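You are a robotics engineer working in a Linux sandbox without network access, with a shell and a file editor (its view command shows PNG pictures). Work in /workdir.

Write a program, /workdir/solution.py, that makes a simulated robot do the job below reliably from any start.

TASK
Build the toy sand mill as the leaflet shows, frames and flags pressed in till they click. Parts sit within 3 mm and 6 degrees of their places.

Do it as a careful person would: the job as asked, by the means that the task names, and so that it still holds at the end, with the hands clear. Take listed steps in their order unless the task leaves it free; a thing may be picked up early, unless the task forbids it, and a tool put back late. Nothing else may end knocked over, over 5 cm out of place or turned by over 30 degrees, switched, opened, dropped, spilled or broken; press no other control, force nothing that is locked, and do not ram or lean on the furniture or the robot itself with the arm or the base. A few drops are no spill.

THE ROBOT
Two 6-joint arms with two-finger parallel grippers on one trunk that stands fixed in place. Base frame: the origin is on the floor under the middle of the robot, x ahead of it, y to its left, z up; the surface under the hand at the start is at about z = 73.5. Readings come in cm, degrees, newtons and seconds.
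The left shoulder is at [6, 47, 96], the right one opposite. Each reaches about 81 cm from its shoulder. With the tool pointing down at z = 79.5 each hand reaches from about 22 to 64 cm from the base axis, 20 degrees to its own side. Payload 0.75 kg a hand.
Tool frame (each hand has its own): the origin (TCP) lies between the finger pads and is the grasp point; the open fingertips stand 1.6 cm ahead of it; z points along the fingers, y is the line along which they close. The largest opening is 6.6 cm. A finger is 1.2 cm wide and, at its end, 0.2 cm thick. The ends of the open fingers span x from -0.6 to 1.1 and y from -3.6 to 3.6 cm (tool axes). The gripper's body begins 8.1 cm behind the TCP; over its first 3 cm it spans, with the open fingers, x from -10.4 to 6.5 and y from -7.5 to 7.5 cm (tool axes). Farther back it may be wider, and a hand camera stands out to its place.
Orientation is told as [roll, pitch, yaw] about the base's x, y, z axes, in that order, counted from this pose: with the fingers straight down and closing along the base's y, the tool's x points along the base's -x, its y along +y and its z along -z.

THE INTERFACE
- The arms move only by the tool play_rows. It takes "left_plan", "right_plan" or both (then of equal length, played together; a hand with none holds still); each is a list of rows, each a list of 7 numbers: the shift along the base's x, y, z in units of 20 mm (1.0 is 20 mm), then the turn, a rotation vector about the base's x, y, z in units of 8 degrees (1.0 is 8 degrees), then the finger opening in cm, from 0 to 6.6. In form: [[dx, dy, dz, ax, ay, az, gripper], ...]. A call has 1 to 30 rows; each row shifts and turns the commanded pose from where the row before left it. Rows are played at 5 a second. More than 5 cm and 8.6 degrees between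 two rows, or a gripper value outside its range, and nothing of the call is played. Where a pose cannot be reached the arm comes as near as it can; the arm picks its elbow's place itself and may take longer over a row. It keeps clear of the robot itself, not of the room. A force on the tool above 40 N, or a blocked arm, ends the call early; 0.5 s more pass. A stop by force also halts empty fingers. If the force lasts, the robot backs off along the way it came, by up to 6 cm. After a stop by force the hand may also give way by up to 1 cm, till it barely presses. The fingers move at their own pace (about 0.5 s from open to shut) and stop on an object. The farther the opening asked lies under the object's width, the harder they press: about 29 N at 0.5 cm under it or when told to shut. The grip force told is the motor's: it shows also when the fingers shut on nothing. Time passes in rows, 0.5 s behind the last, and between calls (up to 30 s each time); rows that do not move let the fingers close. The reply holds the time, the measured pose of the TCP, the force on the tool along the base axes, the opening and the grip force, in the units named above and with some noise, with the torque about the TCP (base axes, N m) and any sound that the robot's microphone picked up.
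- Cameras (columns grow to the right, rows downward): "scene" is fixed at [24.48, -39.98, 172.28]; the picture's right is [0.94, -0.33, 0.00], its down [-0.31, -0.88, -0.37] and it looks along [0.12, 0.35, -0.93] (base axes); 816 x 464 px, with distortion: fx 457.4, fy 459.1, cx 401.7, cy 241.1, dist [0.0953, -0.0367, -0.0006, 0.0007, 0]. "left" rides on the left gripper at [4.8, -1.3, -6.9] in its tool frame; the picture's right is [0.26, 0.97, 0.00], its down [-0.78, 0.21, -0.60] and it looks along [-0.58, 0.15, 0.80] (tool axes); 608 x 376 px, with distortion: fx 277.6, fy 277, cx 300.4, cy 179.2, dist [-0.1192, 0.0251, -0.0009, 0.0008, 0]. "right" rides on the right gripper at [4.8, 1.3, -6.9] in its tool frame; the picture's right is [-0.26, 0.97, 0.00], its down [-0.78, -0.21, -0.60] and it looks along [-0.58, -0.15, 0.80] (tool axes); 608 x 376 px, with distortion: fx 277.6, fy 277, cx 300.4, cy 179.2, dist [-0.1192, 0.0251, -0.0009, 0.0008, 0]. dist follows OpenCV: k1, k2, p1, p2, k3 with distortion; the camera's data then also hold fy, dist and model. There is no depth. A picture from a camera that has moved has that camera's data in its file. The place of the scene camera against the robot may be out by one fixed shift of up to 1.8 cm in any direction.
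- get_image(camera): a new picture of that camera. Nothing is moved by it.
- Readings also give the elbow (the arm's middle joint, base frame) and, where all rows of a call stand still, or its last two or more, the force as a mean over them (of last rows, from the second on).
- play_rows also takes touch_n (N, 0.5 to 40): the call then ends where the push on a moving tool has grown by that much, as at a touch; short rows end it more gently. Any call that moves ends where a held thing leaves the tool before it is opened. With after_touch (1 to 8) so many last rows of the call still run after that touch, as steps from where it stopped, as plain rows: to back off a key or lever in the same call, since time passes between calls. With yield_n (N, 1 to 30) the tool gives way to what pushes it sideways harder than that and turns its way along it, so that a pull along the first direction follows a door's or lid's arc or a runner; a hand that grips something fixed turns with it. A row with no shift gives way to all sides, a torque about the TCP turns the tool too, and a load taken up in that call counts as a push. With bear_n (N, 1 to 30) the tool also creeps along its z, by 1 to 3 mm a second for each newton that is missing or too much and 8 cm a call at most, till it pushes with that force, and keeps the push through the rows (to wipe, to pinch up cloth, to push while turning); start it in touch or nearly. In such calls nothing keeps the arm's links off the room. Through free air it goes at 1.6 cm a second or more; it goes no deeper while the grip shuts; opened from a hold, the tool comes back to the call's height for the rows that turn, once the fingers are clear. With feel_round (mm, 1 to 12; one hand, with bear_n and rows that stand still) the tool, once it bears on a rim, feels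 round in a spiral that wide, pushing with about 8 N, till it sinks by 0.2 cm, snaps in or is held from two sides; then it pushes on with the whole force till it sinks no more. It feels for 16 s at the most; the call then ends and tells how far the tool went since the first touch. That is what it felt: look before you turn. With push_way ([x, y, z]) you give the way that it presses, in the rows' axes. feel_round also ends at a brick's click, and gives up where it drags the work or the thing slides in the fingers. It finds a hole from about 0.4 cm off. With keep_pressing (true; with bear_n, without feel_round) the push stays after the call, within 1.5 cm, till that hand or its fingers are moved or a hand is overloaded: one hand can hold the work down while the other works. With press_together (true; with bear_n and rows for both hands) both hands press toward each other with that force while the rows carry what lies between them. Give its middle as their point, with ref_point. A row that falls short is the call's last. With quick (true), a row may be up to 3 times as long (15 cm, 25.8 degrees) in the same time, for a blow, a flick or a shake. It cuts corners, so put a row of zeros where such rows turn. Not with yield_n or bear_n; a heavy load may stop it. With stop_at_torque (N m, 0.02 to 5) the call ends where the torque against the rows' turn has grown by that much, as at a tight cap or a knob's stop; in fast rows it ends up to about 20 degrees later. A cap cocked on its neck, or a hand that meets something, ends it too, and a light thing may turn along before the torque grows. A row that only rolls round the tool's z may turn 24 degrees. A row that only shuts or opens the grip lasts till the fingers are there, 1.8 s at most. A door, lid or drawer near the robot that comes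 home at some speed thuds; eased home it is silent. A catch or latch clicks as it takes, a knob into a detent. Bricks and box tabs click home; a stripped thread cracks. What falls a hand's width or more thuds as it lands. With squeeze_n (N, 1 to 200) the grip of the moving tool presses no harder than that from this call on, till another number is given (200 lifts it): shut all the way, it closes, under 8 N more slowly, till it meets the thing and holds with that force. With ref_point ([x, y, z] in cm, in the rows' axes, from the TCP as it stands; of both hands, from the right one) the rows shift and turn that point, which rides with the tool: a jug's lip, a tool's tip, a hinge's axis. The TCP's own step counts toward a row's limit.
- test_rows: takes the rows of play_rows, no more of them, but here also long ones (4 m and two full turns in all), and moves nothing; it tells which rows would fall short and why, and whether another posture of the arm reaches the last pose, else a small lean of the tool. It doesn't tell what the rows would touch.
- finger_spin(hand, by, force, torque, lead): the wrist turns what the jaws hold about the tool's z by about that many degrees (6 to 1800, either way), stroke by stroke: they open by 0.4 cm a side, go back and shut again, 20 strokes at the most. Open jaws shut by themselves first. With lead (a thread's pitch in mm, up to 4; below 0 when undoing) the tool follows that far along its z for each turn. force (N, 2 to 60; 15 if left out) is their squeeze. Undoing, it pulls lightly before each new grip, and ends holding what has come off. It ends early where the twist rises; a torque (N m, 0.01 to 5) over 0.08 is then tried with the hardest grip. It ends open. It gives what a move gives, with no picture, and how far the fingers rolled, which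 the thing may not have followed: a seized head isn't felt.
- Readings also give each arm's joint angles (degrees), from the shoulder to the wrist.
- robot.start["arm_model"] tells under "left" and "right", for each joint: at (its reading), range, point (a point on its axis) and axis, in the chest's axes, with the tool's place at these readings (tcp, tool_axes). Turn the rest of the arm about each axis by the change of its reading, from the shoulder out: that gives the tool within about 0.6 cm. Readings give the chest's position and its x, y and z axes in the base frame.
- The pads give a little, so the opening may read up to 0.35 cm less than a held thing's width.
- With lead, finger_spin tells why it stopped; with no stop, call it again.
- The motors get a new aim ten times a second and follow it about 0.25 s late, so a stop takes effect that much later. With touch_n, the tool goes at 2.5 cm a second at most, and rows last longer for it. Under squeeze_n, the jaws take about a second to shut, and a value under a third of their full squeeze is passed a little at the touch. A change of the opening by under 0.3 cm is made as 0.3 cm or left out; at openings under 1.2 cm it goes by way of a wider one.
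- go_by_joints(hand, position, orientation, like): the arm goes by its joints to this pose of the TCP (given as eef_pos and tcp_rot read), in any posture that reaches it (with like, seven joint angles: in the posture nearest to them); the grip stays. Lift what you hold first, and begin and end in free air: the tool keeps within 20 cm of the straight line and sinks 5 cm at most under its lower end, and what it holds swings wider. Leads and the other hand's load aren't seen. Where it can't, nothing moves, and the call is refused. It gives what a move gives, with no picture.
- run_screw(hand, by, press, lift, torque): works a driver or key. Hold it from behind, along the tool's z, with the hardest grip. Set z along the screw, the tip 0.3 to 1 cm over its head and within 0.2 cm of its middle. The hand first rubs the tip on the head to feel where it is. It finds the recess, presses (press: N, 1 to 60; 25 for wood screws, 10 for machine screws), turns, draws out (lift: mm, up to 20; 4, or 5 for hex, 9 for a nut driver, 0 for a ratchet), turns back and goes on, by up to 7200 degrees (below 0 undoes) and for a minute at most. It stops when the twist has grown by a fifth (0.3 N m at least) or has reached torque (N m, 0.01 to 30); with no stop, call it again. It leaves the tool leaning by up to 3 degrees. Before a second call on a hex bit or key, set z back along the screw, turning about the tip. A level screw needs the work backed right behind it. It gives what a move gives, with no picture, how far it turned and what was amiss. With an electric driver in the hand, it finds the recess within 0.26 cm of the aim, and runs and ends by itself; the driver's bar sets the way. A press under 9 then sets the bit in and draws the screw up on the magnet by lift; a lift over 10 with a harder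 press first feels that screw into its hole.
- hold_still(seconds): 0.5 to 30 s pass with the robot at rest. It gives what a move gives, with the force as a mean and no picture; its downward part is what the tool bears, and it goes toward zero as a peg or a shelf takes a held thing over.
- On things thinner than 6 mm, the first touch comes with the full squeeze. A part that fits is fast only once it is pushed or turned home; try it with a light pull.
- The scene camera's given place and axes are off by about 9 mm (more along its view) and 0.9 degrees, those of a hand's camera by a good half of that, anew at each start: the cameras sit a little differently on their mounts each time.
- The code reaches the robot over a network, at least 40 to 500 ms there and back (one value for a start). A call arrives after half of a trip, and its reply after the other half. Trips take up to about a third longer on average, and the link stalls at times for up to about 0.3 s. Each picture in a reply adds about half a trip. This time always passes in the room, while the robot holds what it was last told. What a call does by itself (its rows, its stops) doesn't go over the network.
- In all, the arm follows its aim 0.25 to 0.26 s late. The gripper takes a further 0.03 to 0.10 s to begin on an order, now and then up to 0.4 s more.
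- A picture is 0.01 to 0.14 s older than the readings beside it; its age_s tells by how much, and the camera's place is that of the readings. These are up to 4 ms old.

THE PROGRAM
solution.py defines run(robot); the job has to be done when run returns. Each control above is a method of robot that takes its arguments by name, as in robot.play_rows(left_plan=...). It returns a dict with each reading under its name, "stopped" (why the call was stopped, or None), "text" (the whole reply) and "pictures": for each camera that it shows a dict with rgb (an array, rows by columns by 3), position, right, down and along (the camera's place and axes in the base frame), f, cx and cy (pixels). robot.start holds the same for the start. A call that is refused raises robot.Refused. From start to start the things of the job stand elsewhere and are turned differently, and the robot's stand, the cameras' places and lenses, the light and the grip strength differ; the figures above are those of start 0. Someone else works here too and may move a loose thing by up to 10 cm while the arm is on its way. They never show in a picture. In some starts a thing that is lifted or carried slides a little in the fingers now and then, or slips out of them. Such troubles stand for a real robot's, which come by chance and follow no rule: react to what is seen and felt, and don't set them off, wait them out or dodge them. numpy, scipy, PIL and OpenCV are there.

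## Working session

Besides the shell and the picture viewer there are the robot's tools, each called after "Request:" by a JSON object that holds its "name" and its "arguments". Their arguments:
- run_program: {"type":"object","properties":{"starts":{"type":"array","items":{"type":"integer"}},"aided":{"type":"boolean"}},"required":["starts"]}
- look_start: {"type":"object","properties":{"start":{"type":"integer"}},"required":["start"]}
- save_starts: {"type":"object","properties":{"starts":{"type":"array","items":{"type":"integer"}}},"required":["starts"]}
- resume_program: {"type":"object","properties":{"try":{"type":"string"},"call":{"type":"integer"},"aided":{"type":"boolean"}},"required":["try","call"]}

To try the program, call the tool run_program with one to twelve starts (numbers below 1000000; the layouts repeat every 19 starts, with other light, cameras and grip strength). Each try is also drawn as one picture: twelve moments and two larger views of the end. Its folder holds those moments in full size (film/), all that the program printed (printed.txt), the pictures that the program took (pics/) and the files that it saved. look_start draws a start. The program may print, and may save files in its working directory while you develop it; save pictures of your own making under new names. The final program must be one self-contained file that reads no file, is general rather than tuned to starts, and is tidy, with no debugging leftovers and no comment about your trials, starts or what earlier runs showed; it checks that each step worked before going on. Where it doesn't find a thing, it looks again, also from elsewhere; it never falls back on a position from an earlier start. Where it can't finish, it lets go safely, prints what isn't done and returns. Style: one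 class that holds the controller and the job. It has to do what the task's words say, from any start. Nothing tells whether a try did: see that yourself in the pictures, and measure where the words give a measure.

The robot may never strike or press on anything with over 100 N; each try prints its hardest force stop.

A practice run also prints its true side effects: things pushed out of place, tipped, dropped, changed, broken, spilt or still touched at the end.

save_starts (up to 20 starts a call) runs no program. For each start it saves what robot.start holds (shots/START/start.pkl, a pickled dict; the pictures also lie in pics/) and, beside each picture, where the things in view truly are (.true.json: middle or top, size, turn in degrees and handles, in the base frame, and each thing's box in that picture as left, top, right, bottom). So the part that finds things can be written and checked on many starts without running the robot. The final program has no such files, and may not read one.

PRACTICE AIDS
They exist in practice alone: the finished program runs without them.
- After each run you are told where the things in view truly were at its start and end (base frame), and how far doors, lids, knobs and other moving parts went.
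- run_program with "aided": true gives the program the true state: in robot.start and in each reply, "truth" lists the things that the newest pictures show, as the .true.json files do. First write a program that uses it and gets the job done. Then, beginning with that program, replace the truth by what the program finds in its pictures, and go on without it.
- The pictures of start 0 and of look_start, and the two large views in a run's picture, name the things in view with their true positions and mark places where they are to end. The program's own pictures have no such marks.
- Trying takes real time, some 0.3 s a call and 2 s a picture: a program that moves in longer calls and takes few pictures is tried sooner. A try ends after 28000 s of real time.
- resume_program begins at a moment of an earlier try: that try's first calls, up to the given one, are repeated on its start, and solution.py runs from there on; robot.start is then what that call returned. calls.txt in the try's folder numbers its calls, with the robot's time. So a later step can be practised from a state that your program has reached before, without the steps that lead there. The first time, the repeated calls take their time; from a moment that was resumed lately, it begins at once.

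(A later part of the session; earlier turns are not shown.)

```bash
cd /workdir && sed -n 1,470p src/g_robot.py
```

```text
# --------------------------------------------------------------------------------- controller

ROW = np.array([2.0, 2, 2, 8, 8, 8])                        # One unit of each number of a row.
SPRING = np.array([200.0, 246, 170, 90, 90, 60])            # Each joint's stiffness in N m per radian.
SIGHT = {hand: unit(np.array([-0.45, -0.12 * side, 0.885])) for hand, side in SIDE.items()}   # Between the fingers.

# Where the left hand looks to see its half of the table, and how it is turned: x, y, yaw, tilt.
SURVEY = (43, 22, 0, -5), (47, -2, -60, 8), (42, 20, -100, -5), (38, 38, -10, -10), (55, 27, 0, 0), (42, 30, 70, 0)
MIDDLE = -4.0       # The y of the line between the two halves.
SLACK, LEAST_SLACK = 1.2, 0.7       # How much wider than a part the fingers open.
HANDS_APART = 4.5   # The room that the two hands leave between them.
HOVER = 0.08        # How high over its seat a part is centred.
PLAY = 0.12         # How far a part can be shifted on what it sits on.
# How far beside its place a part is aimed, try after try, and which way, counted from that to the shoulder.
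AIMS = (0.08, -35), (0.14, -20), (0.05, -35), (0.16, -80), (0.13, 45), (0.2, 0), (0.1, 180)
TRIES = 9           # How often a part is taken up at most.


class MillBuilder:
    """Drives the two arms and builds the mill with them."""

    def __init__(self, robot):
        self.robot, self.mishaps = robot, (RuntimeError, ValueError, cv2.error, robot.Refused)
        self.arms = {hand: self.new_arm(hand) for hand in SIDE}
        self.things, self.basin, self.boards = [], None, []
        self.snaps = self.pops = 0      # How often a part was heard to snap in, and to pop out again.
        self.bad_poses = []     # Where the hands were when something went wrong with the part in work.
        self.take_in(robot.start)

    # ------------------------------------------------------------------------------ readings

    @staticmethod
    def told_tool(reply, hand):
        rotation = Rotation.from_euler("xyz", reply[hand + "_tcp_rot"], degrees=True).as_matrix()
        return pose(reply[hand + "_eef_pos"], rotation @ DOWN)

    @staticmethod
    def told_camera(picture):
        axes = np.array([picture["right"], picture["down"], picture["along"]]).T
        return pose(picture["position"], Rotation.from_matrix(axes).as_matrix())

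    def new_arm(self, hand):
        """An arm's state.  `bias` is what its true joint angles have more than the readings."""
        tool, picture = self.told_tool(self.robot.start, hand), self.robot.start["pictures"][hand]
        mount = inv(tool) @ self.told_camera(picture)
        return SimpleNamespace(
            hand=hand, command=tool, opening=WIDEST, bias=np.zeros(6),
            told_mount=mount, mount=mount, white=white_of(picture["rgb"]))

    def set_joints(self, arm, told):
        arm.q = inverse(arm.hand, told) + arm.bias
        arm.pose = forward(arm.hand, arm.q)

    def take_in(self, reply):
        self.reply = reply
        heard = " ".join(line for line in reply["text"].split("\n") if line.startswith("heard"))
        self.snaps += heard.count("snap") + heard.count("click")
        self.pops += heard.count("pop")
        for hand, arm in self.arms.items():
            self.set_joints(arm, self.told_tool(reply, hand))
            arm.width = reply[hand + "_width"]

    def look(self, arm, picture=None):
        """A view from this arm's camera."""
        picture = picture or self.robot.get_image(camera=arm.hand)["pictures"][arm.hand]
        self.set_joints(arm, self.told_camera(picture) @ inv(arm.told_mount))
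        view = make_view(picture, arm.white, arm.pose @ arm.mount)
        view.arm, view.readings = arm, arm.q - arm.bias
        add_hands(view, arm.hand, {hand: each.pose for hand, each in self.arms.items()},
                  {hand: each.width for hand, each in self.arms.items()})
        return view

    # -------------------------------------------------------------------------------- motion

    @staticmethod
    def command_for(arm, q, way=0.0):
        """The pose to ask for so that the joints, which move the given way, end at these angles."""
        return forward(arm.hand, np.clip(q - arm.bias - lag(q - arm.bias, way), *JOINT_RANGE))

    def play(self, arm, commands):
        """Plays a list of commanded poses, one a row."""
        rows = []
        for command in commands:
            step = offset(arm.command, command)
            count = int(max(norm(step[:3]) / 4.9, norm(step[3:]) / 8.5)) + 1
            rows += [[*(step / count / ROW).tolist(), float(arm.opening)]] * count
            arm.command = command
        for first in range(0, len(rows), 30):
            self.take_in(self.robot.play_rows(**{arm.hand + "_plan": rows[first:first + 30]}))
            why = self.reply["stopped"] or "out of reach" in self.reply["text"] and "out of reach"
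            if why:
                self.reset_command(arm)
                raise RuntimeError(f"the {arm.hand} arm stopped short: {why}")

    def reset_command(self, arm):
        """Commands an arm to stay where it is, so that its command is known again."""
        arm.command = self.command_for(arm, arm.q)
        angles = Rotation.from_matrix(arm.command[:3, :3] @ DOWN).as_euler("xyz", degrees=True)
        with suppress(self.robot.Refused):
            self.take_in(self.robot.go_by_joints(
                hand=arm.hand, position=arm.command[:3, 3].tolist(), orientation=angles.tolist(),
                like=self.reply[arm.hand + "_joint angles"]))

    def glide(self, arm, stops, step, rest=0):
        """Moves the joints through these stops, `step` cm a row, and lets them rest for some rows."""
        path = joint_path(arm.hand, [arm.q, *stops], step)
        commands = [self.command_for(arm, b, b - a) for a, b in zip([arm.q] * 2 + path, path)]
        self.play(arm, commands + commands[-1:] * rest)

    def set_fingers(self, arm, opening):
        arm.opening = min(opening, WIDEST)
        self.play(arm, [arm.command] * 2)

    # ---------------------------------------------------------------------- finding things

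    def fit_mount(self, arm, picture):
        """Finds where the camera truly sits on the hand, from the outlines of the fingers."""
        view = self.look(arm, picture)
        view.pose, view.unsure, view.screens = arm.mount, 0 * view.unsure, []
        loosen(view, 0.5, 0.4)
        fit([view], [fingers_at(pose(), arm.width, 3.4)], (30, 20, 12, 7, 5, 3, 2, 2))
        arm.mount = view.pose

    @staticmethod
    def aimed(arm, point, yaw, tilt, distance):
        """The tool pose from which the camera sees a point between the fingers."""
        return pose(point, attitude(yaw, tilt)) @ pose(-arm.mount[:3, 3] - distance * SIGHT[arm.hand])

    def survey_poses(self, arm):
        side = SIDE[arm.hand]
        return [self.aimed(arm, (x, MIDDLE - side * (y - MIDDLE), TABLE), -side * yaw, tilt, 39)
                for x, y, yaw, tilt in SURVEY]

    def calibrate(self, views):
        """Finds the errors of the joints' readings, from the boards and the basin, which lie still and level."""
        (near, right), (far, left) = TABLE_TOP
        regions = {"basin": TABLE_TOP, "frame board": ((near, MIDDLE), (far, left)),
                   "wheel board": ((near, right), (far, MIDDLE))}
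        finds = [(view, search([view], KINDS[name], [], region)) for view in views for name, region in regions.items()]
        finds = [(view, find) for view, find in finds if find and find.merit > 0.3]
        if {find.kind.name for _, find in finds} != set(regions):
            raise RuntimeError("the basin and the two boards were not all found")
        sightings = [(view, list(regions).index(find.kind.name), inv(view.pose) @ find.pose,
                      np.linalg.cholesky(np.linalg.inv(4 * find.spread + np.diag([0.02] * 3 + [0.09] * 3))).T)
                     for view, find in finds]

        def unpack(numbers):
            return (dict(zip(SIDE, numbers[:12].reshape(2, 6))),
                    [pose((x, y, TABLE), turn(yaw * Z)) for x, y, yaw in numbers[12:].reshape(3, 3)])

        def errors(numbers):
            biases, places = unpack(numbers)
            result = [numbers[:12] / 2.5]
            for view, index, relative, weight in sightings:
                seen = forward(view.arm.hand, view.readings + biases[view.arm.hand]) @ view.arm.mount @ relative
                result.append(weight @ offset(nearest_twin(KINDS["basin"], seen, places[index]), places[index]))
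            return np.concatenate(result)

        best = [max((find for _, find in finds if find.kind.name == name), key=lambda find: find.merit)
                for name in regions]
        numbers = np.r_[np.zeros(12), np.ravel([(*find.pose[:2, 3], heading(find.pose[:, 0])) for find in best])]
        for loss in ("soft_l1", "cauchy"):
            numbers = least_squares(errors, numbers, loss=loss, f_scale=2.0, max_nfev=25).x
        biases, places = unpack(numbers)
        for hand, arm in self.arms.items():
            arm.bias = biases[hand]
        for view in views:
            view.pose = forward(view.arm.hand, view.readings + view.arm.bias) @ view.arm.mount
        self.things = [thing(KINDS[name], place) for name, place in zip(regions, places)]
        self.basin, *self.boards = self.things
        self.take_in(self.reply)

    def survey(self):
        """Looks the table over with both hands and finds every part."""
        views = []
        for hand, arm in self.arms.items():
            self.fit_mount(arm, self.robot.start["pictures"][hand])
            views.append(self.look(arm, self.robot.start["pictures"][hand]))
            self.reset_command(arm)
        for hand, arm in self.arms.items():
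            self.park(self.arms[OTHER[hand]])
            for tool in self.survey_poses(arm):
                self.travel(arm, tool)
                views.append(self.look(arm))
        self.calibrate(views)
        self.read_label(views)
        for name, _, _ in LEAFLET:
            for _ in range(1 + KINDS[name].clicks):
                part = search(views[2:], KINDS[name], self.things)
                if convincing(part):
                    self.things.append(part)

    def read_label(self, views):
        """Turns the basin's axes so that its label, which is not blue, is at -y."""
        strip = np.linspace((-2.5, -4.2, 0.4), (2.5, -4.2, 0.4), 12)
        yellow = np.zeros(2)
        for view in views:
            pixels = pixels_of(view, apply(self.basin.pose, [strip, strip * (1, -1, 1)]))
            colours = sample(view.image, pixels)
            yellow += (in_picture(view, pixels) & (colours[..., 0] - colours[..., 2] > 0.12)).sum(1)
        if yellow[1] > yellow[0]:
            self.basin.pose = self.basin.pose @ self.basin.kind.twins[1]

    def others(self, part):
        return [each for each in self.things if each is not part]

    def group(self, base):
        """A base and all that is set into it."""
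        return [each for each in self.things if base is each or base is each.base]

    def vantage(self, arm, point, yaw, distance):
        """A free pose from which the hand sees a point from above, turned about as asked, or None."""
        tree, options = self.obstacles(), []
        for more, tilt, farther in product(range(-180, 180, 15), (-10, 0, 12, 25), (0, 2, 4, 9, 15)):
            tool = self.aimed(arm, point, yaw + more, tilt, distance + farther)
            q = posture(arm.hand, tool)
            if q is not None and tool[2, 3] > TABLE + 12.5:
                options.append((strain(q) + abs(more) / 40 + abs(tilt) / 15 + farther / 4, q, tool))
        options.sort(key=lambda option: option[0])
        return next((tool for _, q, tool in options if self.room(arm_balls(arm.hand, q, WIDEST), tree) > 2), None)

    def find(self, its_kind, near=None, known=None):
        """Looks for a part that is none of the known things: around a point first, then all over the table."""
        arms = [arm for arm in self.arms.values() if not self.load_of(arm)]
        stops = [(arm, tool) for arm in arms for tool in self.survey_poses(arm)]
        if near is not None:
            arms.sort(key=lambda arm: norm(near - SHOULDER[arm.hand]))
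            point = np.r_[near[:2], TABLE + 1]
            stops[:0] = [(arm, self.vantage(arm, point, heading(point - SHOULDER[arm.hand]) + more, 34))
                         for arm in arms for more in (0, 70, -70)]
        views, tree = [], self.obstacles()
        for arm, tool in stops:
            if tool is None or self.room(arm_balls(arm.hand, inverse(arm.hand, tool), WIDEST), tree) < 1:
                continue
            arm.opening = WIDEST
            self.travel(arm, tool)
            views = views[-2:] + [self.look(arm)]
            part = search(views, its_kind, known or self.things) if len(views) > 1 else None
            if convincing(part):
                return part
        raise RuntimeError(f"no {its_kind.name} was found")

    def find_again(self, part):
        """Looks for a part, or for the basin with all that is in it, that is not where it was."""
        known = [each for each in self.others(part) if each.base is not part]
        found = self.find(part.kind, middle_of(part), known)
        part.pose, part.base, part.lost = nearest_twin(part.kind, found.pose, place_of(part)), None, False
        if part is not self.basin:
            arm = min(self.arms.values(), key=lambda each: norm(middle_of(part) - SHOULDER[each.hand]))
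            yaw = heading(middle_of(part) - SHOULDER[arm.hand]) + (0, 60, -60)[len(self.bad_poses) % 3]
            vantage = self.vantage(arm, middle_of(part), yaw, 19)
            if vantage is not None:
                self.spot(arm, part, vantage)

    @staticmethod
    def lose(part, why):
        attach(part, None)
        part.lost = True
        raise RuntimeError(f"the {part.kind.name} {why}")

    # ------------------------------------------------------------------------ keeping clear

    def load_of(self, arm):
        return next((part for part in self.things if part.base is arm), None)

    def middle(self):
        return np.mean([board.pose[:3, 3] for board in self.boards], 0)

    def near_edge(self):
        """The x from which on there is surely table under a part."""
        return self.middle()[0] - BOARD_HALF[0] + 1.5

    def obstacles(self, without=None, extra=()):
        """Points of all that stands on the table and on the boards, ready to be asked for the nearest."""
        standing = [each for each in self.others(without) if not (each.base and each.base.hand)]
        points = np.vstack([0 * Z] + [apply(place_of(each), each.kind.cloud) for each in (*standing, *extra)])
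        heights = points[:, 2] - floor_under(self.boards, points)
        return cKDTree(points[np.abs(heights + 0.4) > 0.65], balanced_tree=False)

    def room(self, balls, tree):
        """The room that a hand has beyond what it needs.  The fingertips may touch the floor."""
        centres, radius, need = balls[:, :3], balls[:, 3], balls[:, 4]
        beside = tree.query(centres, eps=0.1, distance_upper_bound=7.5)[0]
        if self.boards:
            beside = np.minimum(beside, off_the_clutter(centres - self.middle()))
        return (np.minimum(beside, centres[:, 2] - floor_under(self.boards, centres) + 0.6) - radius - need).min()

    def other_arm(self, arm):
        other = self.arms[OTHER[arm.hand]]
        return arm_balls(other.hand, other.q, other.width)

    def route(self, arm, tool):
        """The lowest way to a pose over all that stands between: joint stops, and whether it is clear."""
        hand, tree, load = arm.hand, self.obstacles(), self.load_of(arm)
        its_balls, width = self.other_arm(arm), max(arm.width, arm.opening)
        points = load and apply(load.pose, thinned(load.kind.cloud, 1.2))
        end, best = inverse(hand, tool), None
        if overstretched(end):
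            raise RuntimeError(f"the {hand} arm does not reach that far")
        for more in (None, 0, 3, 6, 10, 14, 19, 25):
            top = max(arm.pose[2, 3], tool[2, 3]) + (more or 0)
            stops = [inverse(hand, raised(hand, p, top - p[2, 3])) for p in (arm.pose, tool) if top > p[2, 3] + 0.5]
            stops = [np.clip(q, JOINT_LOW, JOINT_HIGH) for q in stops if more is not None] + [end]
            balls = [arm_balls(hand, q, width, points) for q in [arm.q] + joint_path(hand, [arm.q] + stops, 2.5)]
            gaps = np.array([gap_between(each, its_balls) for each in balls])
            spare = np.array([self.room(each, tree) for each in balls])
            gone = np.cumsum([0] + [norm(b - a, axis=1).mean() for a, b in zip(balls, balls[1:])])
            need = np.minimum(np.minimum(spare[0] + 0.25 * gone, spare[-1] + 0.25 * (gone[-1] - gone)) - 0.5, 2.0)
            margin = min((spare - need).min(), (gaps.min() + 1 - min(HANDS_APART, gaps[0])) / 2)
            if margin > -0.1:
                return stops, True
            if not best or margin > best[0] + 0.1:
                best = margin, stops
        return best[1], False

    def travel(self, arm, tool):
        """Takes a hand to a pose in free air.  The other one, if it is empty, makes way where it has to."""
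        stops, clear = self.route(arm, tool)
        other = self.arms[OTHER[arm.hand]]
        close = gap_between(arm_balls(arm.hand, arm.q, arm.width), self.other_arm(arm)) < HANDS_APART - 1.5
        if (close or not clear) and not self.load_of(other) and norm(offset(other.pose, self.parked(other))[:3]) > 3:
            with suppress(RuntimeError):
                self.glide(other, self.route(other, self.parked(other))[0], 3.0)
            stops, _ = self.route(arm, tool)
        self.glide(arm, stops, 2.2 if self.load_of(arm) else 3.5)
        if norm(offset(arm.pose, tool)[:3]) > 0.35:
            self.reset_command(arm)

    @staticmethod
    def parked(arm):
        return pose((32, -38 * SIDE[arm.hand], 103), attitude(18 * SIDE[arm.hand]))

    def park(self, arm):
        self.travel(arm, self.parked(arm))

    # ---------------------------------------------------------------------------- fine moves

    def nudge(self, arm, tool, point):
        """One short step toward a pose, mainly for a point given in the tool's axes.  Returns what is left."""
        here, there = arm.pose @ pose(point), tool @ pose(point)
        weight = np.array([50, 50, 30, 3, 3, 4])
        slope = np.vstack([weight[:, None] * jacobian(arm.hand, arm.q, here[:3, 3]), 1.4 * np.eye(6)])
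        limits = tuple(JOINT_RANGE + arm.bias + lag(arm.q, 0.0) - arm.q)
        way = lsq_linear(slope, np.r_[weight * offset(here, there), np.zeros(6)], limits, "bvls").x
        self.glide(arm, [arm.q + way], 0.7, 1)
        return offset(arm.pose @ pose(point), there)

    def settle(self, arm, tool, point, tolerance, tries=5):
        """Steps till the point is within the tolerance and the hand is straight.  If joints stick, aims beyond.

        Returns by how many degrees the hand is still off.
        """
        beyond, last = 0 * Z, 0 * Z
        for _ in range(tries):
            error = self.nudge(arm, moved(tool, beyond), point)
            aside = (error[:3] - beyond) * (1, 1, 0)
            if norm(aside) < tolerance and abs(error[2]) < 0.25 and norm(error[3:]) < 1:
                break
            stuck = norm(aside - last) < 0.5 * norm(last)
            beyond, last = np.clip(beyond + 0.8 * aside, -0.25, 0.25) * stuck, aside
        return norm(error[3:])

    def lift(self, arm, by, step=0.5):
        """Moves the hand straight from where it is."""
        count = int(norm(by) / 1.5) + 1
        stops = [inverse(arm.hand, moved(arm.pose, by * (k + 1) / count)) for k in range(count)]
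        if any(map(overstretched, stops)):
            stops = [inverse(arm.hand, raised(arm.hand, arm.pose, by[2]))]
        self.glide(arm, stops, step)

    def push(self, arm, q, point, force, rows=3):
        """Winds up the soft joints so that, at these angles, a point presses with this force and no other."""
        slope = jacobian(arm.hand, q, point)[:3]
        wind = np.degrees(np.degrees(slope.T @ force) / 100 / SPRING)
        start, end = inverse(arm.hand, arm.command), inverse(arm.hand, self.command_for(arm, q + wind, wind))
        self.play(arm, [forward(arm.hand, each) for each in np.linspace(start, end, rows + 1)[1:]])

    # ------------------------------------------------------------------------------ planning

    @staticmethod
    def site(its_pose, base=None, supports=()):
        """A place for a part, in the axes of its base."""
        return SimpleNamespace(pose=its_pose, base=base, supports=supports)

    @staticmethod
    def site_pose(site):
        """Where a site is now, following the parts on which it lies."""
        shifts = [offset(site.pose, each.pose @ inv(each.seat) @ site.pose).reshape(2, 3)
                  * [[1], [each.kind.axis is None]] for each in site.supports]
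        return carrier_of(site) @ moved(site.pose, *np.mean(shifts or [np.zeros((2, 3))], 0))

    def way_in(self, part, site, hand):
        """The shifts from a site through which a hand brings a part: from above and from its own side.

        The funnel and the sieve come down beside the mill and go in level, under a pennant.
        """
        along, across = carrier_of(site)[:3, :2].T
        inward = unit((SHOULDER[hand] - self.site_pose(site)[:3, 3]) * (1, 1, 0))
        sideways = np.cross(Z, inward)
        lead = 0.8 * inward + np.copysign(0.65, sideways @ along) * sideways
        way = [1.6 * lead + 2.2 * Z, 1.1 * lead + 0.9 * Z]
        if site.base is self.basin and part.kind.name in ("funnel", "sieve"):
            beside = along + np.copysign(3.2, across @ inward) * across
            way = [beside + 4.5 * Z, beside + 0.55 * Z, 0.55 * beside + 0.4 * Z]
        return np.array(way + [0.55 * lead + 0.38 * Z]) + part.kind.entry * Z

    def sunk(self, points, inset=-0.15):
        """How far the lowest of these points is under the floor."""
        return (floor_under(self.boards, points, inset) - points[:, 2]).max()

    def grounded(self, part):
        """The place of a loose part.  If it lies on its side, a small error of its height is taken out."""
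        depth = self.sunk(apply(part.pose, part.kind.cloud), 0.5)
        return moved(part.pose, depth * Z) if abs(depth) < 0.7 and part.pose[2, 2] < 0.9 else part.pose

    def hold_option(self, hand, tool, width, way):
        """What a tool pose and its way cost the arm, with the joint angles along it."""
        if tool[2, 2] > -0.3 or abs(tool[2, 1]) > 0.65 or posture(hand, tool) is None:
            return np.inf, tool, ()
        rise = max(self.sunk(apply(tool, fingertips(width))), 0)
        joints = [posture(hand, moved(tool, shift)) for shift in (rise * Z, *way)]
        lean, slope = 1 + tool[2, 2], tool[2, 1]
        cost = max(map(strain, joints)) + 2 * lean + 40 * max(lean - 0.42, 0) + 12 * slope ** 2 + 60 * slope ** 4
        cost += (6 * rise if rise < 0.4 else np.inf) + 1.5 * max(2.5 - off_the_body(moved(tool, way[0])), 0)
        cost += sum(4 * (norm(offset(tool, bad).reshape(2, 3), axis=1) < (8, 20)).all() for bad in self.bad_poses)
        return cost, tool, joints

    def holds(self, part, place, ways, slack, grips=None, least=-0.2):
        """The hands and grips that can hold a part in this place and along each hand's way, with cost and tool pose."""
        place = levelled(part.kind, place)
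        tree, around, found = self.obstacles(part, [thing(part.kind, place)]), self.obstacles(part), {}
        hands = [hand for hand in ways if norm(place[:3, 3] - SHOULDER[hand]) < 82]
        twins = [pose()] if part is self.basin else part.kind.twins
        for hand, each in product(hands, grips or part.kind.grips):
            width, best = min(each.width + slack, WIDEST), np.inf
            options = [self.hold_option(hand, place @ twin @ each.tool, width, ways[hand]) for twin in twins]
            for cost, tool, joints in sorted(options, key=lambda option: option[0]):
                if cost >= best:
                    break
                spare = self.room(arm_balls(hand, joints[0], width), tree)
                for q in joints[1:] if spare > least else ():
                    spare = min(spare, self.room(arm_balls(hand, q, each.width), around))
                cost += 14 * max(0.4 - spare, 0) ** 2
                if spare > least and cost < best:
                    best, found[hand, id(each)] = cost, SimpleNamespace(cost=cost + each.cost / 2, tool=tool, grip=each)
        return found

    def site_holds(self, part, site):
        """The same for a site and the way into it."""
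        ways, in_mill = {hand: self.way_in(part, site, hand)[:-1] for hand in SIDE}, site.base is self.basin
        grips = [each for each in part.kind.grips if each.final or not in_mill]
        return self.holds(part, self.site_pose(site), ways, LEAST_SLACK if in_mill else SLACK, grips)

    @staticmethod
    def link(here, there):
        """The cheapest hold that two places have in common, and its cost."""
        return min(((here[key].cost + there[key].cost, key) for key in here if key in there), default=(np.inf, None))

    def free_spots(self, part):
        """Level spots with room around them, the best first, each with the height of its floor."""
        spots = np.array([(x, y, TABLE + 2) for x in np.arange(max(self.near_edge(), 27), 51) for y in range(-56, 48)])
        room = np.min([self.obstacles(part).query(spots)[0], off_the_clutter(spots - self.middle()) - 6,
                       norm(spots[:, :2], axis=1) - 28], 0).clip(max=10)
        for board in self.boards:
            room[np.abs(off_board(board, spots)) < 0.5 * (part.kind.mesh.high - part.kind.mesh.low).max()] = 0
        shoulder = min(SHOULDER.values(), key=lambda each: norm(each - middle_of(part)))
        merit = room - 0.4 * np.maximum(np.abs(norm((spots - shoulder)[:, :2], axis=1) - 40) - 6, 0)
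        merit -= 0.04 * norm(spots - middle_of(part), axis=1)
        for _ in range(4):
            spot = spots[merit.argmax()]
```

```bash
cd /workdir && sed -n 470,1100p src/g_robot.py
```

```text
            spot = spots[merit.argmax()]
            merit[norm(spots - spot, axis=1) < 8] = -np.inf
            yield np.r_[spot[:2], floor_under(self.boards, spot[None])]

    def stopovers(self, part):
        """Batches of places where a part can be put down to be taken anew: in its stands, then on free spots."""
        its_kind, tree = part.kind, self.obstacles(part)
        board, stands, yaws = {"flag": (1, FLAG_STANDS, range(0, 360, 45)), "funnel": (1, [FUNNEL_STAND], [0]),
                               "frame": (0, FRAME_STANDS, [90])}.get(its_kind.name.split()[-1], (0, (), ()))
        board = self.boards[board]
        yield [self.site(pose(stand, turn(yaw * Z)), board) for stand in stands for yaw in yaws
               if tree.query(apply(board.pose, stand + 1.5 * Z))[0] > 1.3]
        places = [place for rest, place in resting_poses(its_kind, 45) if rest or not stands]
        for spot in self.free_spots(part):
            yield [self.site(moved(place, spot - np.r_[apply(place, its_kind.mesh.middle)[:2], TABLE]))
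                   for place in places]

    def plan(self, part, goal):
        """The next move of a part toward a site: the arm, the grip, the tool pose and where it goes first."""
        place, ways = self.grounded(part), dict.fromkeys(SIDE, [2.5 * Z])
        tight = -min(0.4 + 0.1 * len(self.bad_poses), 1.0)
        here = self.holds(part, place, ways, SLACK) or self.holds(part, place, ways, LEAST_SLACK, least=tight)
        ends = [SimpleNamespace(site=goal, holds=self.site_holds(part, goal), cost=0.0)]

        def cheapest(start):
            return min(((self.link(start, end.holds)[0] + end.cost, k) for k, end in enumerate(ends)))

        for batch in self.stopovers(part) if here and part is not self.basin else ():
            if cheapest(here)[0] < 14 + 10 * (len(ends) > 1):
                break
            stops = [SimpleNamespace(site=site, holds=self.site_holds(part, site), cost=np.inf) for site in batch]
            ends += stops
            for stop in ends[1:] * 2:
                stop.cost = min(stop.cost, cheapest(stop.holds)[0] + 4)
        cost, best = cheapest(here)
        if cost == np.inf:
            self.lose(part, "cannot be taken to its place from where it seems to lie")
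        key = self.link(here, ends[best].holds)[1]
        return self.arms[key[0]], here[key].grip, here[key].tool, ends[best].site

    # ------------------------------------------------------------------------------- picking

    def spot(self, arm, part, tool):
        """Finds a loose part, where it was or nearby, with the hand at this pose close to it.  Returns the view."""
        arm.opening = WIDEST
        self.travel(arm, tool)
        view, others, middle = self.look(arm), self.others(part), middle_of(part)
        shift = shift_to_fit(view, [part], middle, 1.2)
        finds = [thing(part.kind, moved(part.pose, shift)) for _ in range(2)]
        for find, reaches in zip(finds, ((10, 6, 4, 3, 2), (4, 4, 3, 2))):
            refine(find, [view], others, reaches)
        best = max(finds, key=likelihood)
        rival = search([view], part.kind, others, middle[:2] + [[-12], [12]])
        if rival and likelihood(rival) > 1.25 * likelihood(best):
            best = rival
        if max(best.merit, likelihood(best)) < 0.28:
            self.lose(part, "is not where it was")
        part.pose = nearest_twin(part.kind, best.pose, part.pose)
        return view

    def come_near(self, part, goal):
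        """Plans a move and looks at the part from close by, anew if that shows it elsewhere."""
        for limit in (8, 14, 20):
            arm, hold, tool, site = self.plan(part, goal)
            planned, middle, yaw = part.pose, middle_of(part), heading(tool[:, 1]) - 90
            yaw += np.copysign(30, wrap(heading(middle - SHOULDER[arm.hand]) - yaw))
            vantage = self.vantage(arm, middle, yaw, 19)
            view = self.spot(arm, part, raised(arm.hand, tool, 10) if vantage is None else vantage)
            if posture(arm.hand, self.grasp(part, hold, tool)) is None:
                self.bad_poses.append(tool)
            elif (misfit(part.kind, part.pose, planned) < (2, limit)).all():
                arm.hold = hold
                return arm, tool, site, view
        return self.lose(part, "looks different each time")

    @staticmethod
    def grasp(part, hold, planned):
        """The tool pose for a grip that is most like the planned one.

        The fingers are set side by side if they nearly are.  A hand that has little room leans just as planned.
        """
        tool = nearest_twin(part.kind, part.pose, planned @ inv(hold.tool)) @ hold.tool
        tips, closing = tool @ pose(FINGERTIP * Z), tool[:3, 1]
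        if planned[2, 2] > -0.75 or not hold.final:
            tips[:3, :3] = turn((heading(closing) - heading(planned[:, 1])) * Z) @ planned[:3, :3]
        elif abs(closing[2]) < 0.35:
            tips = moved(tips, vector=swing(closing, closing * (1, 1, 0)))
        return tips @ pose(-FINGERTIP * Z)

    def opening_for(self, arm, q, part):
        """How far the fingers open around a part at these joint angles: less where there is little room."""
        wide, narrow = np.clip(arm.hold.width + np.array([SLACK, LEAST_SLACK]), (2.2, 0), WIDEST)
        rooms = [self.room(arm_balls(arm.hand, q, width), self.obstacles(part)) for width in (wide, narrow)]
        return wide if rooms[0] > min(0.1, rooms[1] - 0.1) else narrow

    def pick(self, part, goal):
        """Takes a part up.  Returns the arm and the site that the grip was chosen for."""
        in_mill = part.base is self.basin
        attach(part, None)
        arm, tool, site, view = self.come_near(part, goal)
        hold, tip = arm.hold, FINGERTIP * Z
        arm.opening = min(hold.width + 3, WIDEST)
        self.travel(arm, raised(arm.hand, self.grasp(part, hold, tool) @ pose(-2.2 * Z), 2.6))
        refine(part, [view, self.look(arm)], self.others(part))
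        if part.last_score < 0.28:
            self.lose(part, "is no longer where it was")
        tool = self.grasp(part, hold, tool)
        if overstretched(inverse(arm.hand, tool)):
            raise RuntimeError(f"the {part.kind.name} is too far off for this grip")
        arm.opening = self.opening_for(arm, inverse(arm.hand, tool), part)
        up, top = unit(Z - tool[2, 1] * tool[:3, 1]), 3.4 if part.kind.name.endswith("frame") else 2.2
        self.settle(arm, raised(arm.hand, moved(tool, top * (up - Z)), top), tip, 0.25)
        for height in (1.3, 0.6, 0, 0):
            error = self.nudge(arm, moved(tool, height * up), tip)
            if error[2] < -0.7:
                self.lift(arm, 2.5 * Z)
                self.lose(part, "is in the way of the fingers")
            if not height and norm(error[:3]) < 0.13:
                break
        if error[2] < -0.15:
            self.play(arm, [self.command_for(arm, arm.q)])
        self.set_fingers(arm, arm.hold.width + 0.3)
        arm.opening = 0.0
        self.play(arm, [self.command_for(arm, arm.q)] * 3)
        if not self.holding(arm):
            self.lose(part, "was not caught by the fingers")
        attach(part, arm)
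        self.square_up(arm)
        if not in_mill:
            part.origin = place_of(part)
        axis = place_of(part)[:3, 2]
        up = axis if axis[2] > 0.98 and part.kind.axis is not X else Z
        self.lift(arm, (part.kind.entry + (0.3 if in_mill else 1.5)) * up)
        if not self.holding(arm):
            self.lose(part, "slipped out of the fingers")
        part.pose = fit_held(part, self.look(arm))
        return arm, site

    def square_up(self, arm):
        part = self.load_of(arm)
        if part and arm.hold.width == PENNANT:
            part.pose = squared(part.pose, Y)

    @staticmethod
    def holding(arm):
        return arm.opening == 0 and abs(arm.width - arm.hold.width) < 0.42 and arm.width > 0.02

    # ------------------------------------------------------------------------------- placing

    def post_helper(self, worker, part, tools):
        """Takes the other hand to where it sees the work from the side.  Returns it, or None if it has no room."""
        helper, tree, options = self.arms[OTHER[worker.hand]], self.obstacles(), []
        joints = [worker.q] + [inverse(worker.hand, tool) for tool in (*tools, moved(tools[0], 4.5 * Z))]
        busy = np.vstack([arm_balls(worker.hand, q, worker.width) for q in joints])
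        place = tools[0] @ part.pose
        own = heading(place[:3, 3] - (tools[0] @ worker.mount)[:3, 3])
        for yaw, tilt, distance in product(range(0, 360, 15), (20, 30, 40), (21, 25, 29, 34)):
            tool = self.aimed(helper, place[:3, 3], yaw, tilt, distance)
            q = posture(helper.hand, tool)
            if q is not None:
                cost = strain(q) + 2 * np.cos(np.radians(yaw - own)) ** 2 + distance / 5 - tilt / 20
                options.append((cost + norm(q - helper.q) / 150, q, tool))
        helper.opening = WIDEST
        for _, q, tool in sorted(options, key=lambda option: option[0]):
            balls = arm_balls(helper.hand, q, WIDEST)
            if gap_between(balls, busy) > HANDS_APART and self.room(balls, tree) > 2 and self.route(helper, tool)[1]:
                with suppress(RuntimeError):
                    self.travel(helper, tool)
                return helper
        return None

    def sight(self, arm, helper, part, base):
        """Fits a part, and the base with all that is in it, to a view from each hand."""
        views = [self.look(each) for each in (helper, arm) if each]
        share = fit_site(views, base, [each for each in self.group(base) if each is not part], part)
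        self.square_up(arm)
        if base is self.basin and share < 0.35:
            self.lose(base, "is not where it was")

    def place(self, arm, part, site):
        """Sets the held part into a site, presses it home, lets go and looks whether it sits."""
        its_kind, base, way = part.kind, site.base, self.way_in(part, site, arm.hand)
        grip_now = SimpleNamespace(tool=inv(part.pose), width=arm.hold.width, cost=0.0)
        found = self.holds(part, self.site_pose(site), {arm.hand: way[:-1]}, LEAST_SLACK, [grip_now], -0.7)
        if not found:
            raise RuntimeError(f"the {its_kind.name} sits in the fingers so that it cannot be put in")
        wanted = found[arm.hand, id(grip_now)].tool @ part.pose

        def tool_at(shift):
            return moved(nearest_twin(its_kind, self.site_pose(site), wanted), shift) @ inv(part.pose)

        click = its_kind.clicks and base is self.basin
        if norm(offset(place_of(part), wanted)[:2]) < 1.2:
            way = way[[-1, -1]]
        self.travel(arm, tool_at(way[0]))
        helper = base and self.post_helper(arm, part, [tool_at(0 * Z), tool_at(way[1])])
        back = unit((SHOULDER[arm.hand] - wanted[:3, 3]) * (1, 1, 0))
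        for aside in (size * turn(by * Z) @ back for size, by in AIMS):
            for shift in way[1:]:
                if base:
                    self.sight(arm, helper, part, base)
                if self.settle(arm, tool_at(shift + aside), foot_of(part), 0.3, 3 if norm(shift[:2]) > 1 else 1) > 10:
                    raise RuntimeError(f"the {its_kind.name} cannot be held straight")
            home = tool_at(aside)
            if self.lower(arm, part, home) and (not click or self.press(arm, part, home)) or not base:
                break
            self.lift(arm, (tool_at(way[-1])[2, 3] - arm.pose[2, 3]) * Z)
            self.nudge(arm, tool_at(way[1]), 0 * Z)
        else:
            raise RuntimeError(f"the {its_kind.name} does not go in")
        if base is self.basin and not click:
            self.sight(arm, helper, part, base)
            inward = ((base.pose @ site.pose)[:3, 3] - self.site_pose(site)[:3, 3]) * (1, 1, 0)
            self.settle(arm, tool_at(min(norm(inward), PLAY) * unit(inward) + HOVER * Z), foot_of(part), 0.06, 5)
        attach(part, base)
        self.set_fingers(arm, self.opening_for(arm, arm.q, part))
        self.draw_back(arm)
        if click:
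            part.pose = nearest_twin(its_kind, site.pose, part.pose)
        if base:
            self.sight(arm, helper, part, base)

    def lower(self, arm, part, home):
        """Lowers the held part till the tool is all but home.  Says whether nothing was in the way.

        A step that falls short is tried again a little harder, since it may only be the joints that stick.
        """
        top, foot = part.kind.entry + 0.3, foot_of(part)
        self.settle(arm, moved(home, top * Z), foot, 0.075, 6)
        for level in np.linspace(top, HOVER, int(top / 0.5) + 2)[1:]:
            error = self.nudge(arm, moved(home, level * Z), foot)[:3]
            beyond = np.clip(0.7 * error, -0.25, 0.25)
            if error[2] < -0.38 and self.nudge(arm, moved(home, level * Z + beyond), foot)[2] < beyond[2] - 0.38:
                return False
        return True

    def press(self, arm, part, home):
        """Presses the held part down, harder and harder, till it clicks and all under it is fast.

        Says whether it clicked.  Where the mill gives way to one side, the push leans back to the other.
        """
        snaps, point, side = self.snaps, apply(arm.pose, foot_of(part)), 0 * Z
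        q = inverse(arm.hand, moved(arm.pose, min(apply(home, foot_of(part))[2] - point[2], 0) * Z))
        self.push(arm, q, point, -4 * Z)
        start = apply(arm.pose, foot_of(part))
        for force in range(7, 20, 2):
            if self.snaps == snaps or self.missing_clicks() >= 0:
                self.push(arm, q, point, side - force * Z)
                side = np.clip(side - 15 * (apply(arm.pose, foot_of(part)) - start), -3, 3) * (1, 1, 0)
        self.push(arm, arm.q, point, 0 * Z)
        return self.snaps > snaps

    def missing_clicks(self):
        """How many of the frames and flags in the mill are not fast, by what was heard."""
        return sum(each.kind.clicks and each.seat is not None for each in self.things) - self.snaps + self.pops

    def draw_back(self, arm):
        """Takes the open fingers off the work, the way that has the most room."""
        tree, its_balls = self.obstacles(), self.other_arm(arm)

        def room_along(way):
            joints = [inverse(arm.hand, moved(arm.pose, way * distance)) for distance in (1, 2, 3, 4.5)]
            balls = [arm_balls(arm.hand, q, arm.width) for q in joints]
            rooms = [min(self.room(each, tree), gap_between(each, its_balls) / 8, 0.5) for each in balls]
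            return sum(rooms) - 9 * sum(map(overstretched, joints))

        self.lift(arm, 4.5 * max((-arm.pose[:3, 2], Z, unit(Z - arm.pose[:3, 2])), key=room_along))

    # ------------------------------------------------------------------------------- the job

    def free_hands(self):
        """After a mishap: a part that is still held goes back where it came from, and shut fingers open."""
        for arm in self.arms.values():
            part = self.load_of(arm)
            if part and self.holding(arm):
                with suppress(RuntimeError):
                    self.place(arm, part, self.site(part.origin))
            if part and self.holding(arm):
                tool = part.origin @ inv(part.pose)
                self.travel(arm, raised(arm.hand, tool, part.kind.entry + 1.5))
                self.lift(arm, offset(arm.pose, tool)[:3] + 0.4 * Z)
            if arm.opening == 0:
                if part:
                    attach(part, None)
                    part.lost = True
                self.set_fingers(arm, max(arm.width, arm.hold.width) + SLACK)
                self.draw_back(arm)

    def bring(self, part, goal):
        """Gets a part into a site, by way of stopovers if it has to, and anew after a mishap."""
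        self.bad_poses = []
        for count in range(TRIES):
            try:
                self.free_hands()
                for each in (self.basin, part):
                    if each.lost:
                        self.find_again(each)
                arm, site = self.pick(part, goal)
                self.place(arm, part, site)
                if site is goal and self.sits(part, goal, 0.24 + 0.04 * count):
                    return
            except self.mishaps as mishap:
                self.bad_poses += [arm.pose for arm in self.arms.values()]
                self.report(mishap)
        raise RuntimeError(f"the {part.kind.name} did not get to its place")

    def sits(self, part, site, limit):
        """Whether a part that was let go in the mill is seen in its place.  A wheel has more play, along its axle."""
        if site.base is not self.basin or part.kind.clicks:
            return True
        shift, rotation = misfit(part.kind, part.pose, site.pose)
        return shift < limit + 0.1 * (part.kind.axis is X) and rotation < 5

    @staticmethod
    def report(mishap):
        print(f"Trying again: {mishap}.")

    def set_basin(self):
        """Step 1: stands the basin on a free spot between the boards, where both hands reach it."""
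        tree, rim = self.obstacles(self.basin), thinned(self.basin.kind.cloud, 1.0)
        nearest = max(35, self.near_edge())

        def merit(place):
            points, (x, y) = apply(place, rim), place[:2, 3]
            room = min(tree.query(points)[0].min(), *(off_board(board, points).min() for board in self.boards))
            return 3 * min(room, 1.3) + min(room, 2.5) - 0.2 * abs(y - MIDDLE) - 0.3 * x

        places = [pose((nearest + x, MIDDLE + y, TABLE), turn(-45 * Z))
                  for x in range(8) for y in np.arange(-12, 12, 0.5)]
        self.bring(self.basin, self.site(max(places, key=merit)))

    def steps(self):
        """The leaflet's further steps, as a kind, a place in the basin and what it sits on."""
        away = np.sign(self.basin.pose[:3, 0] @ (self.basin.pose[:3, 3] - SHOULDER["left"]))
        for name, height, support in LEAFLET:
            first = SPAN * (1 if name == "flag" else away)
            for x in (first, -first) if KINDS[name].clicks else (0,):
                yield KINDS[name], pose((x, 0, height)), support

    def do_step(self, its_kind, seat, support):
        if not any(each.kind is its_kind and each.seat is None for each in self.things):
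            self.things.append(self.find(its_kind))
        part = next(each for each in self.things if each.kind is its_kind and each.seat is None)
        supports = [each for each in self.things if each.kind.name == support and each.seat is not None]
        self.bring(part, self.site(seat, self.basin, supports))
        part.seat, part.pose = seat, nearest_twin(its_kind, part.pose, seat)

    def build(self):
        """Does the job and ends with the hands clear.  If a step fails for good, it says what is left."""
        left = ["basin"] + [name for name, _, _ in LEAFLET for _ in range(1 + KINDS[name].clicks)]
        try:
            self.survey()
            self.set_basin()
            left.pop(0)
            for step in self.steps():
                self.do_step(*step)
                left.pop(0)
        except self.mishaps as why:
            print(f"Stopped: {why}.  Not in place: {', '.join(left)}.")
        if self.missing_clicks() > 0:
            print("Not done: a frame or a flag has popped loose again.")
        with suppress(*self.mishaps):
            self.free_hands()
        for arm in self.arms.values():
            with suppress(*self.mishaps):
                self.park(arm)


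def run(robot):
    MillBuilder(robot).build()
```

```bash
cd /workdir && sed -n 95,240p src/d_parts.py
```

```text
def grip(point, yaw, tilt, depth, width, cost=0.0, final=True):
    """A way to hold a part: the pads close on `point`, which lies `depth` behind the fingertips.

    With no yaw they close along the part's y, and a tilt lowers the hand's camera.
    A grip that is not final serves to stand a fallen part up, but not to set it into the mill.
    """
    tool = pose(point, attitude(yaw, tilt)) @ pose((-0.3, 0, depth - FINGERTIP))
    return SimpleNamespace(tool=tool, width=width, cost=cost + min((tilt / 35) ** 2, 3), final=final)


def kind(name, colour, faces, grips=(), entry=0.9, foot=-0.9, axis=None, flips=True, rests=(), core=None, clicks=False):
    """What there is to know of one kind of part.

    entry: how far it sinks into its place.  foot: height of what enters first.
    axis: about which it is round.  flips: whether half a turn about its z leaves it the same.
    rests: rotation vectors of the ways it can lie other than upright.  core: a mesh that hides.
    """
    spins = [np.eye(3)] if axis is None else [turn(axis * spin) for spin in range(0, 360, 15)]
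    twins = spins + [spin @ turn(180 * Z) for spin in spins if flips and axis is not Z]
    return SimpleNamespace(
        name=name, colour=colour, mesh=mesh(faces), cloud=cloud_of(faces), core=core and mesh(core), grips=grips,
        entry=entry, foot=foot * Z, axis=axis, flips=flips, twins=[pose(rotation=twin) for twin in twins],
        rests=[0 * Z, *rests], clicks=clicks)


def frame_kind(colour, height, slot):
    grips = [grip((height - 1.3) * Z, 0, tilt, 1.0, 4.4) for tilt in range(-45, 46, 5)]
    grips += [grip((height - 2.0) * Z, 0, tilt, 0.1, 4.4) for tilt in (-60, -50, 50, 60)]
    for sign in (-1, 1):
        grips += [grip(height / 2 * Z, 0, sign * tilt, 0.15, 4.4, final=False) for tilt in (70, 90, 110)]
        grips += [grip((0, 1.3, height - 1.6), -sign * 90, sign * tilt, 0.6, 0.8, final=False) for tilt in (40, 55, 68)]
    return kind(colour + " frame", colour, frame_faces(height, slot), grips, rests=[90 * Y, 90 * X], clicks=True)


def deck_kind(colour, sockets):
    grips = [grip((x, 0, 0.75), 0, tilt, 0.45, 5.2, abs(x)) for tilt in range(-40, 41, 5) for x in (0, -1.5, 1.5)]
    return kind(colour + " deck", colour, deck_faces(sockets), grips, foot=0, rests=[180 * X, 90 * X])


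def wheel_kind(colour, radius, entry):
    grips = [grip((radius / 2 + 0.5) * Z, 90, 0, radius / 2 - 0.55, 2.6)]
    core = placed(lathe([(radius - 0.1, -1.15), (radius - 0.1, 1.15)]), Z_TO_X)
    return kind(colour + " wheel", colour, wheel_faces(radius), grips, entry, 0, X, rests=[12 * radius * Y], core=core)


def flag_grips():
    """Grips on the pole, to stand a flag up, and grips on the pennant, whose flat sides fix how it is turned."""
    across = [side + roll for side in (90, 270) for roll in range(-30, 31, 15)]
    on_pole = [grip(height * Z, yaw, sign * tilt, 0.25, 0.6, height / 3 + 3 * (sign < 0 and tilt < 70), False)
               for height, yaw, tilt, sign in product((1.6, 4.2), across, (49, 60, 75, 90, 105, 120), (-1, 1))]
    return on_pole + [grip((1.3, 0, 6.4), yaw, tilt, 0.4, PENNANT, cost) for yaw, tilt, cost in (
        (180, 0, 3), (180, 10, 1), (180, 20, 0), (180, 30, 0), (0, 0, 3), (0, -10, 3))]


TILTS = range(-40, 41, 10)
KINDS = {each.name: each for each in (
    kind("frame board", "wood", frame_board_faces(), flips=False),
    kind("wheel board", "wood", wheel_board_faces(), flips=False),
    kind("basin", "blue", basin_faces(), entry=1.0, foot=0, grips=[
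        grip((x, 0, 1.2), yaw, tilt, 0.45, width, width / 10) for x in (-SPAN, SPAN)
        for yaw, width in ((0, 5.2), (180, 5.2), (90, 2.2), (-90, 2.2)) for tilt in TILTS]),
    kind("cup", "pink", lathe([(1.78, 0), (2.1, 1.8), (1.86, 1.8), (1.62, 0.32)]), entry=0.5, foot=0, axis=Z,
         rests=[180 * X, 80 * X], grips=[grip(1.6 * Z, 0, tilt, 0.7, 4.2) for tilt in TILTS]),
    frame_kind("red", 8.0, 3.9),
    frame_kind("orange", 5.8, 2.6),
    deck_kind("green", [slot_hole(0.53, 1.04, 1.2, 0.2, x) for x in (-SPAN, SPAN)]),
    deck_kind("white", [round_hole(0.44, 1.2, 0.2, x) for x in (-SPAN, SPAN)]),
    wheel_kind("yellow", 3.0, 5.0),
    wheel_kind("purple", 2.3, 4.2),
    kind("funnel", "red", funnel_faces(), entry=1.1, foot=-1.1, axis=Z, rests=[60 * X, 90 * X, 180 * X],
         grips=[grip(3.35 * Z, 0, tilt, 0.7, 5.8) for tilt in range(-100, 101, 10)]),
    kind("sieve", "yellow", sieve_faces(), entry=0.8, foot=-0.8, axis=Z, rests=[145 * X],
         grips=[grip(1.3 * Z, 0, tilt, 0.6, 1.2) for tilt in TILTS]),
    kind("flag", "green", flag_faces(), flag_grips(), flips=False, clicks=True,
         rests=[92 * X, -92 * X, 75 * Y, -92 * Y]),
)}

# The leaflet's steps: each part, its height over the basin's bottom, and what it sits on.
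# The basin's label is at its -y, and the pennants point to its +x.
LEAFLET = (
    ("cup", 0.4, "basin"),
    ("red frame", 1.6, "basin"),
    ("yellow wheel", 5.8, "red frame"),
    ("green deck", 9.6, "red frame"),
    ("orange frame", 10.8, "green deck"),
    ("purple wheel", 13.7, "orange frame"),
    ("white deck", 16.6, "orange frame"),
    ("flag", 17.8, "white deck"),
    ("funnel", 17.8, "white deck"),
    ("sieve", 21.8, "funnel"),
)


def levelled(its_kind, place):
    """The pose of a round part, spun so that one of its cross axes is level."""
    if its_kind.axis is None:
        return place
    axis = place[:3, :3] @ its_kind.axis
    level = unit(np.cross(Z, axis) if abs(axis[2]) < 0.99 else np.cross(axis, X))
    columns = (np.cross(level, axis), level, axis) if its_kind.axis is Z else (axis, level, np.cross(axis, level))
    return pose(place[:3, 3], np.array(columns).T)


def squared(place, normal):
    """A flag's pose, spun so that its pennant lies flat on a surface.  If it stands on edge, always to one side."""
    pole = place[:3, 2]
    pennant = unit(np.cross(normal, pole))
    pennant *= np.copysign(1, pennant @ place[:3, 0] + 0.5)
    return pose(place[:3, 3], np.array([pennant, np.cross(pole, pennant), pole]).T)


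def nearest_twin(its_kind, place, wanted):
    """Of the poses that look the same as this one, that which is turned most like the wanted one."""
    twin = max((place @ twin for twin in its_kind.twins), key=lambda each: np.trace(each[:3, :3].T @ wanted[:3, :3]))
    if its_kind.axis is None:
        return twin
    lean = swing(wanted[:3, :3] @ its_kind.axis, twin[:3, :3] @ its_kind.axis)
    return pose(place[:3, 3], turn(lean) @ wanted[:3, :3])


def misfit(its_kind, place, wanted):
    """How far, in cm and degrees, the middle of a part is from where it is wanted."""
    twin, middle = nearest_twin(its_kind, place, wanted), pose(its_kind.mesh.middle)
    return norm(offset(twin @ middle, wanted @ middle).reshape(2, 3), axis=1)


def thing(its_kind, its_pose, base=None):
    """A part or a board.  If it rides on a base, the basin or a hand, its pose is in the base's axes."""
    return SimpleNamespace(kind=its_kind, pose=its_pose, base=base, seat=None, lost=False, stiffness=None, hand=None)


def fingers_at(tool, width, length):
    """The ends of a hand's fingers, as a thing to be fitted."""
    return thing(SimpleNamespace(name="fingers", mesh=finger_mesh(width, (length, 0)), colour="black", core=None), tool)


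def carrier_of(part, view=None):
    """Pose of what the part rides on, now or at the time of a view."""
    if part.base is None:
        return np.eye(4)
    return view.tools[part.base.hand] if view and part.base.hand else part.base.pose


def place_of(part, view=None):
    return carrier_of(part, view) @ part.pose
```

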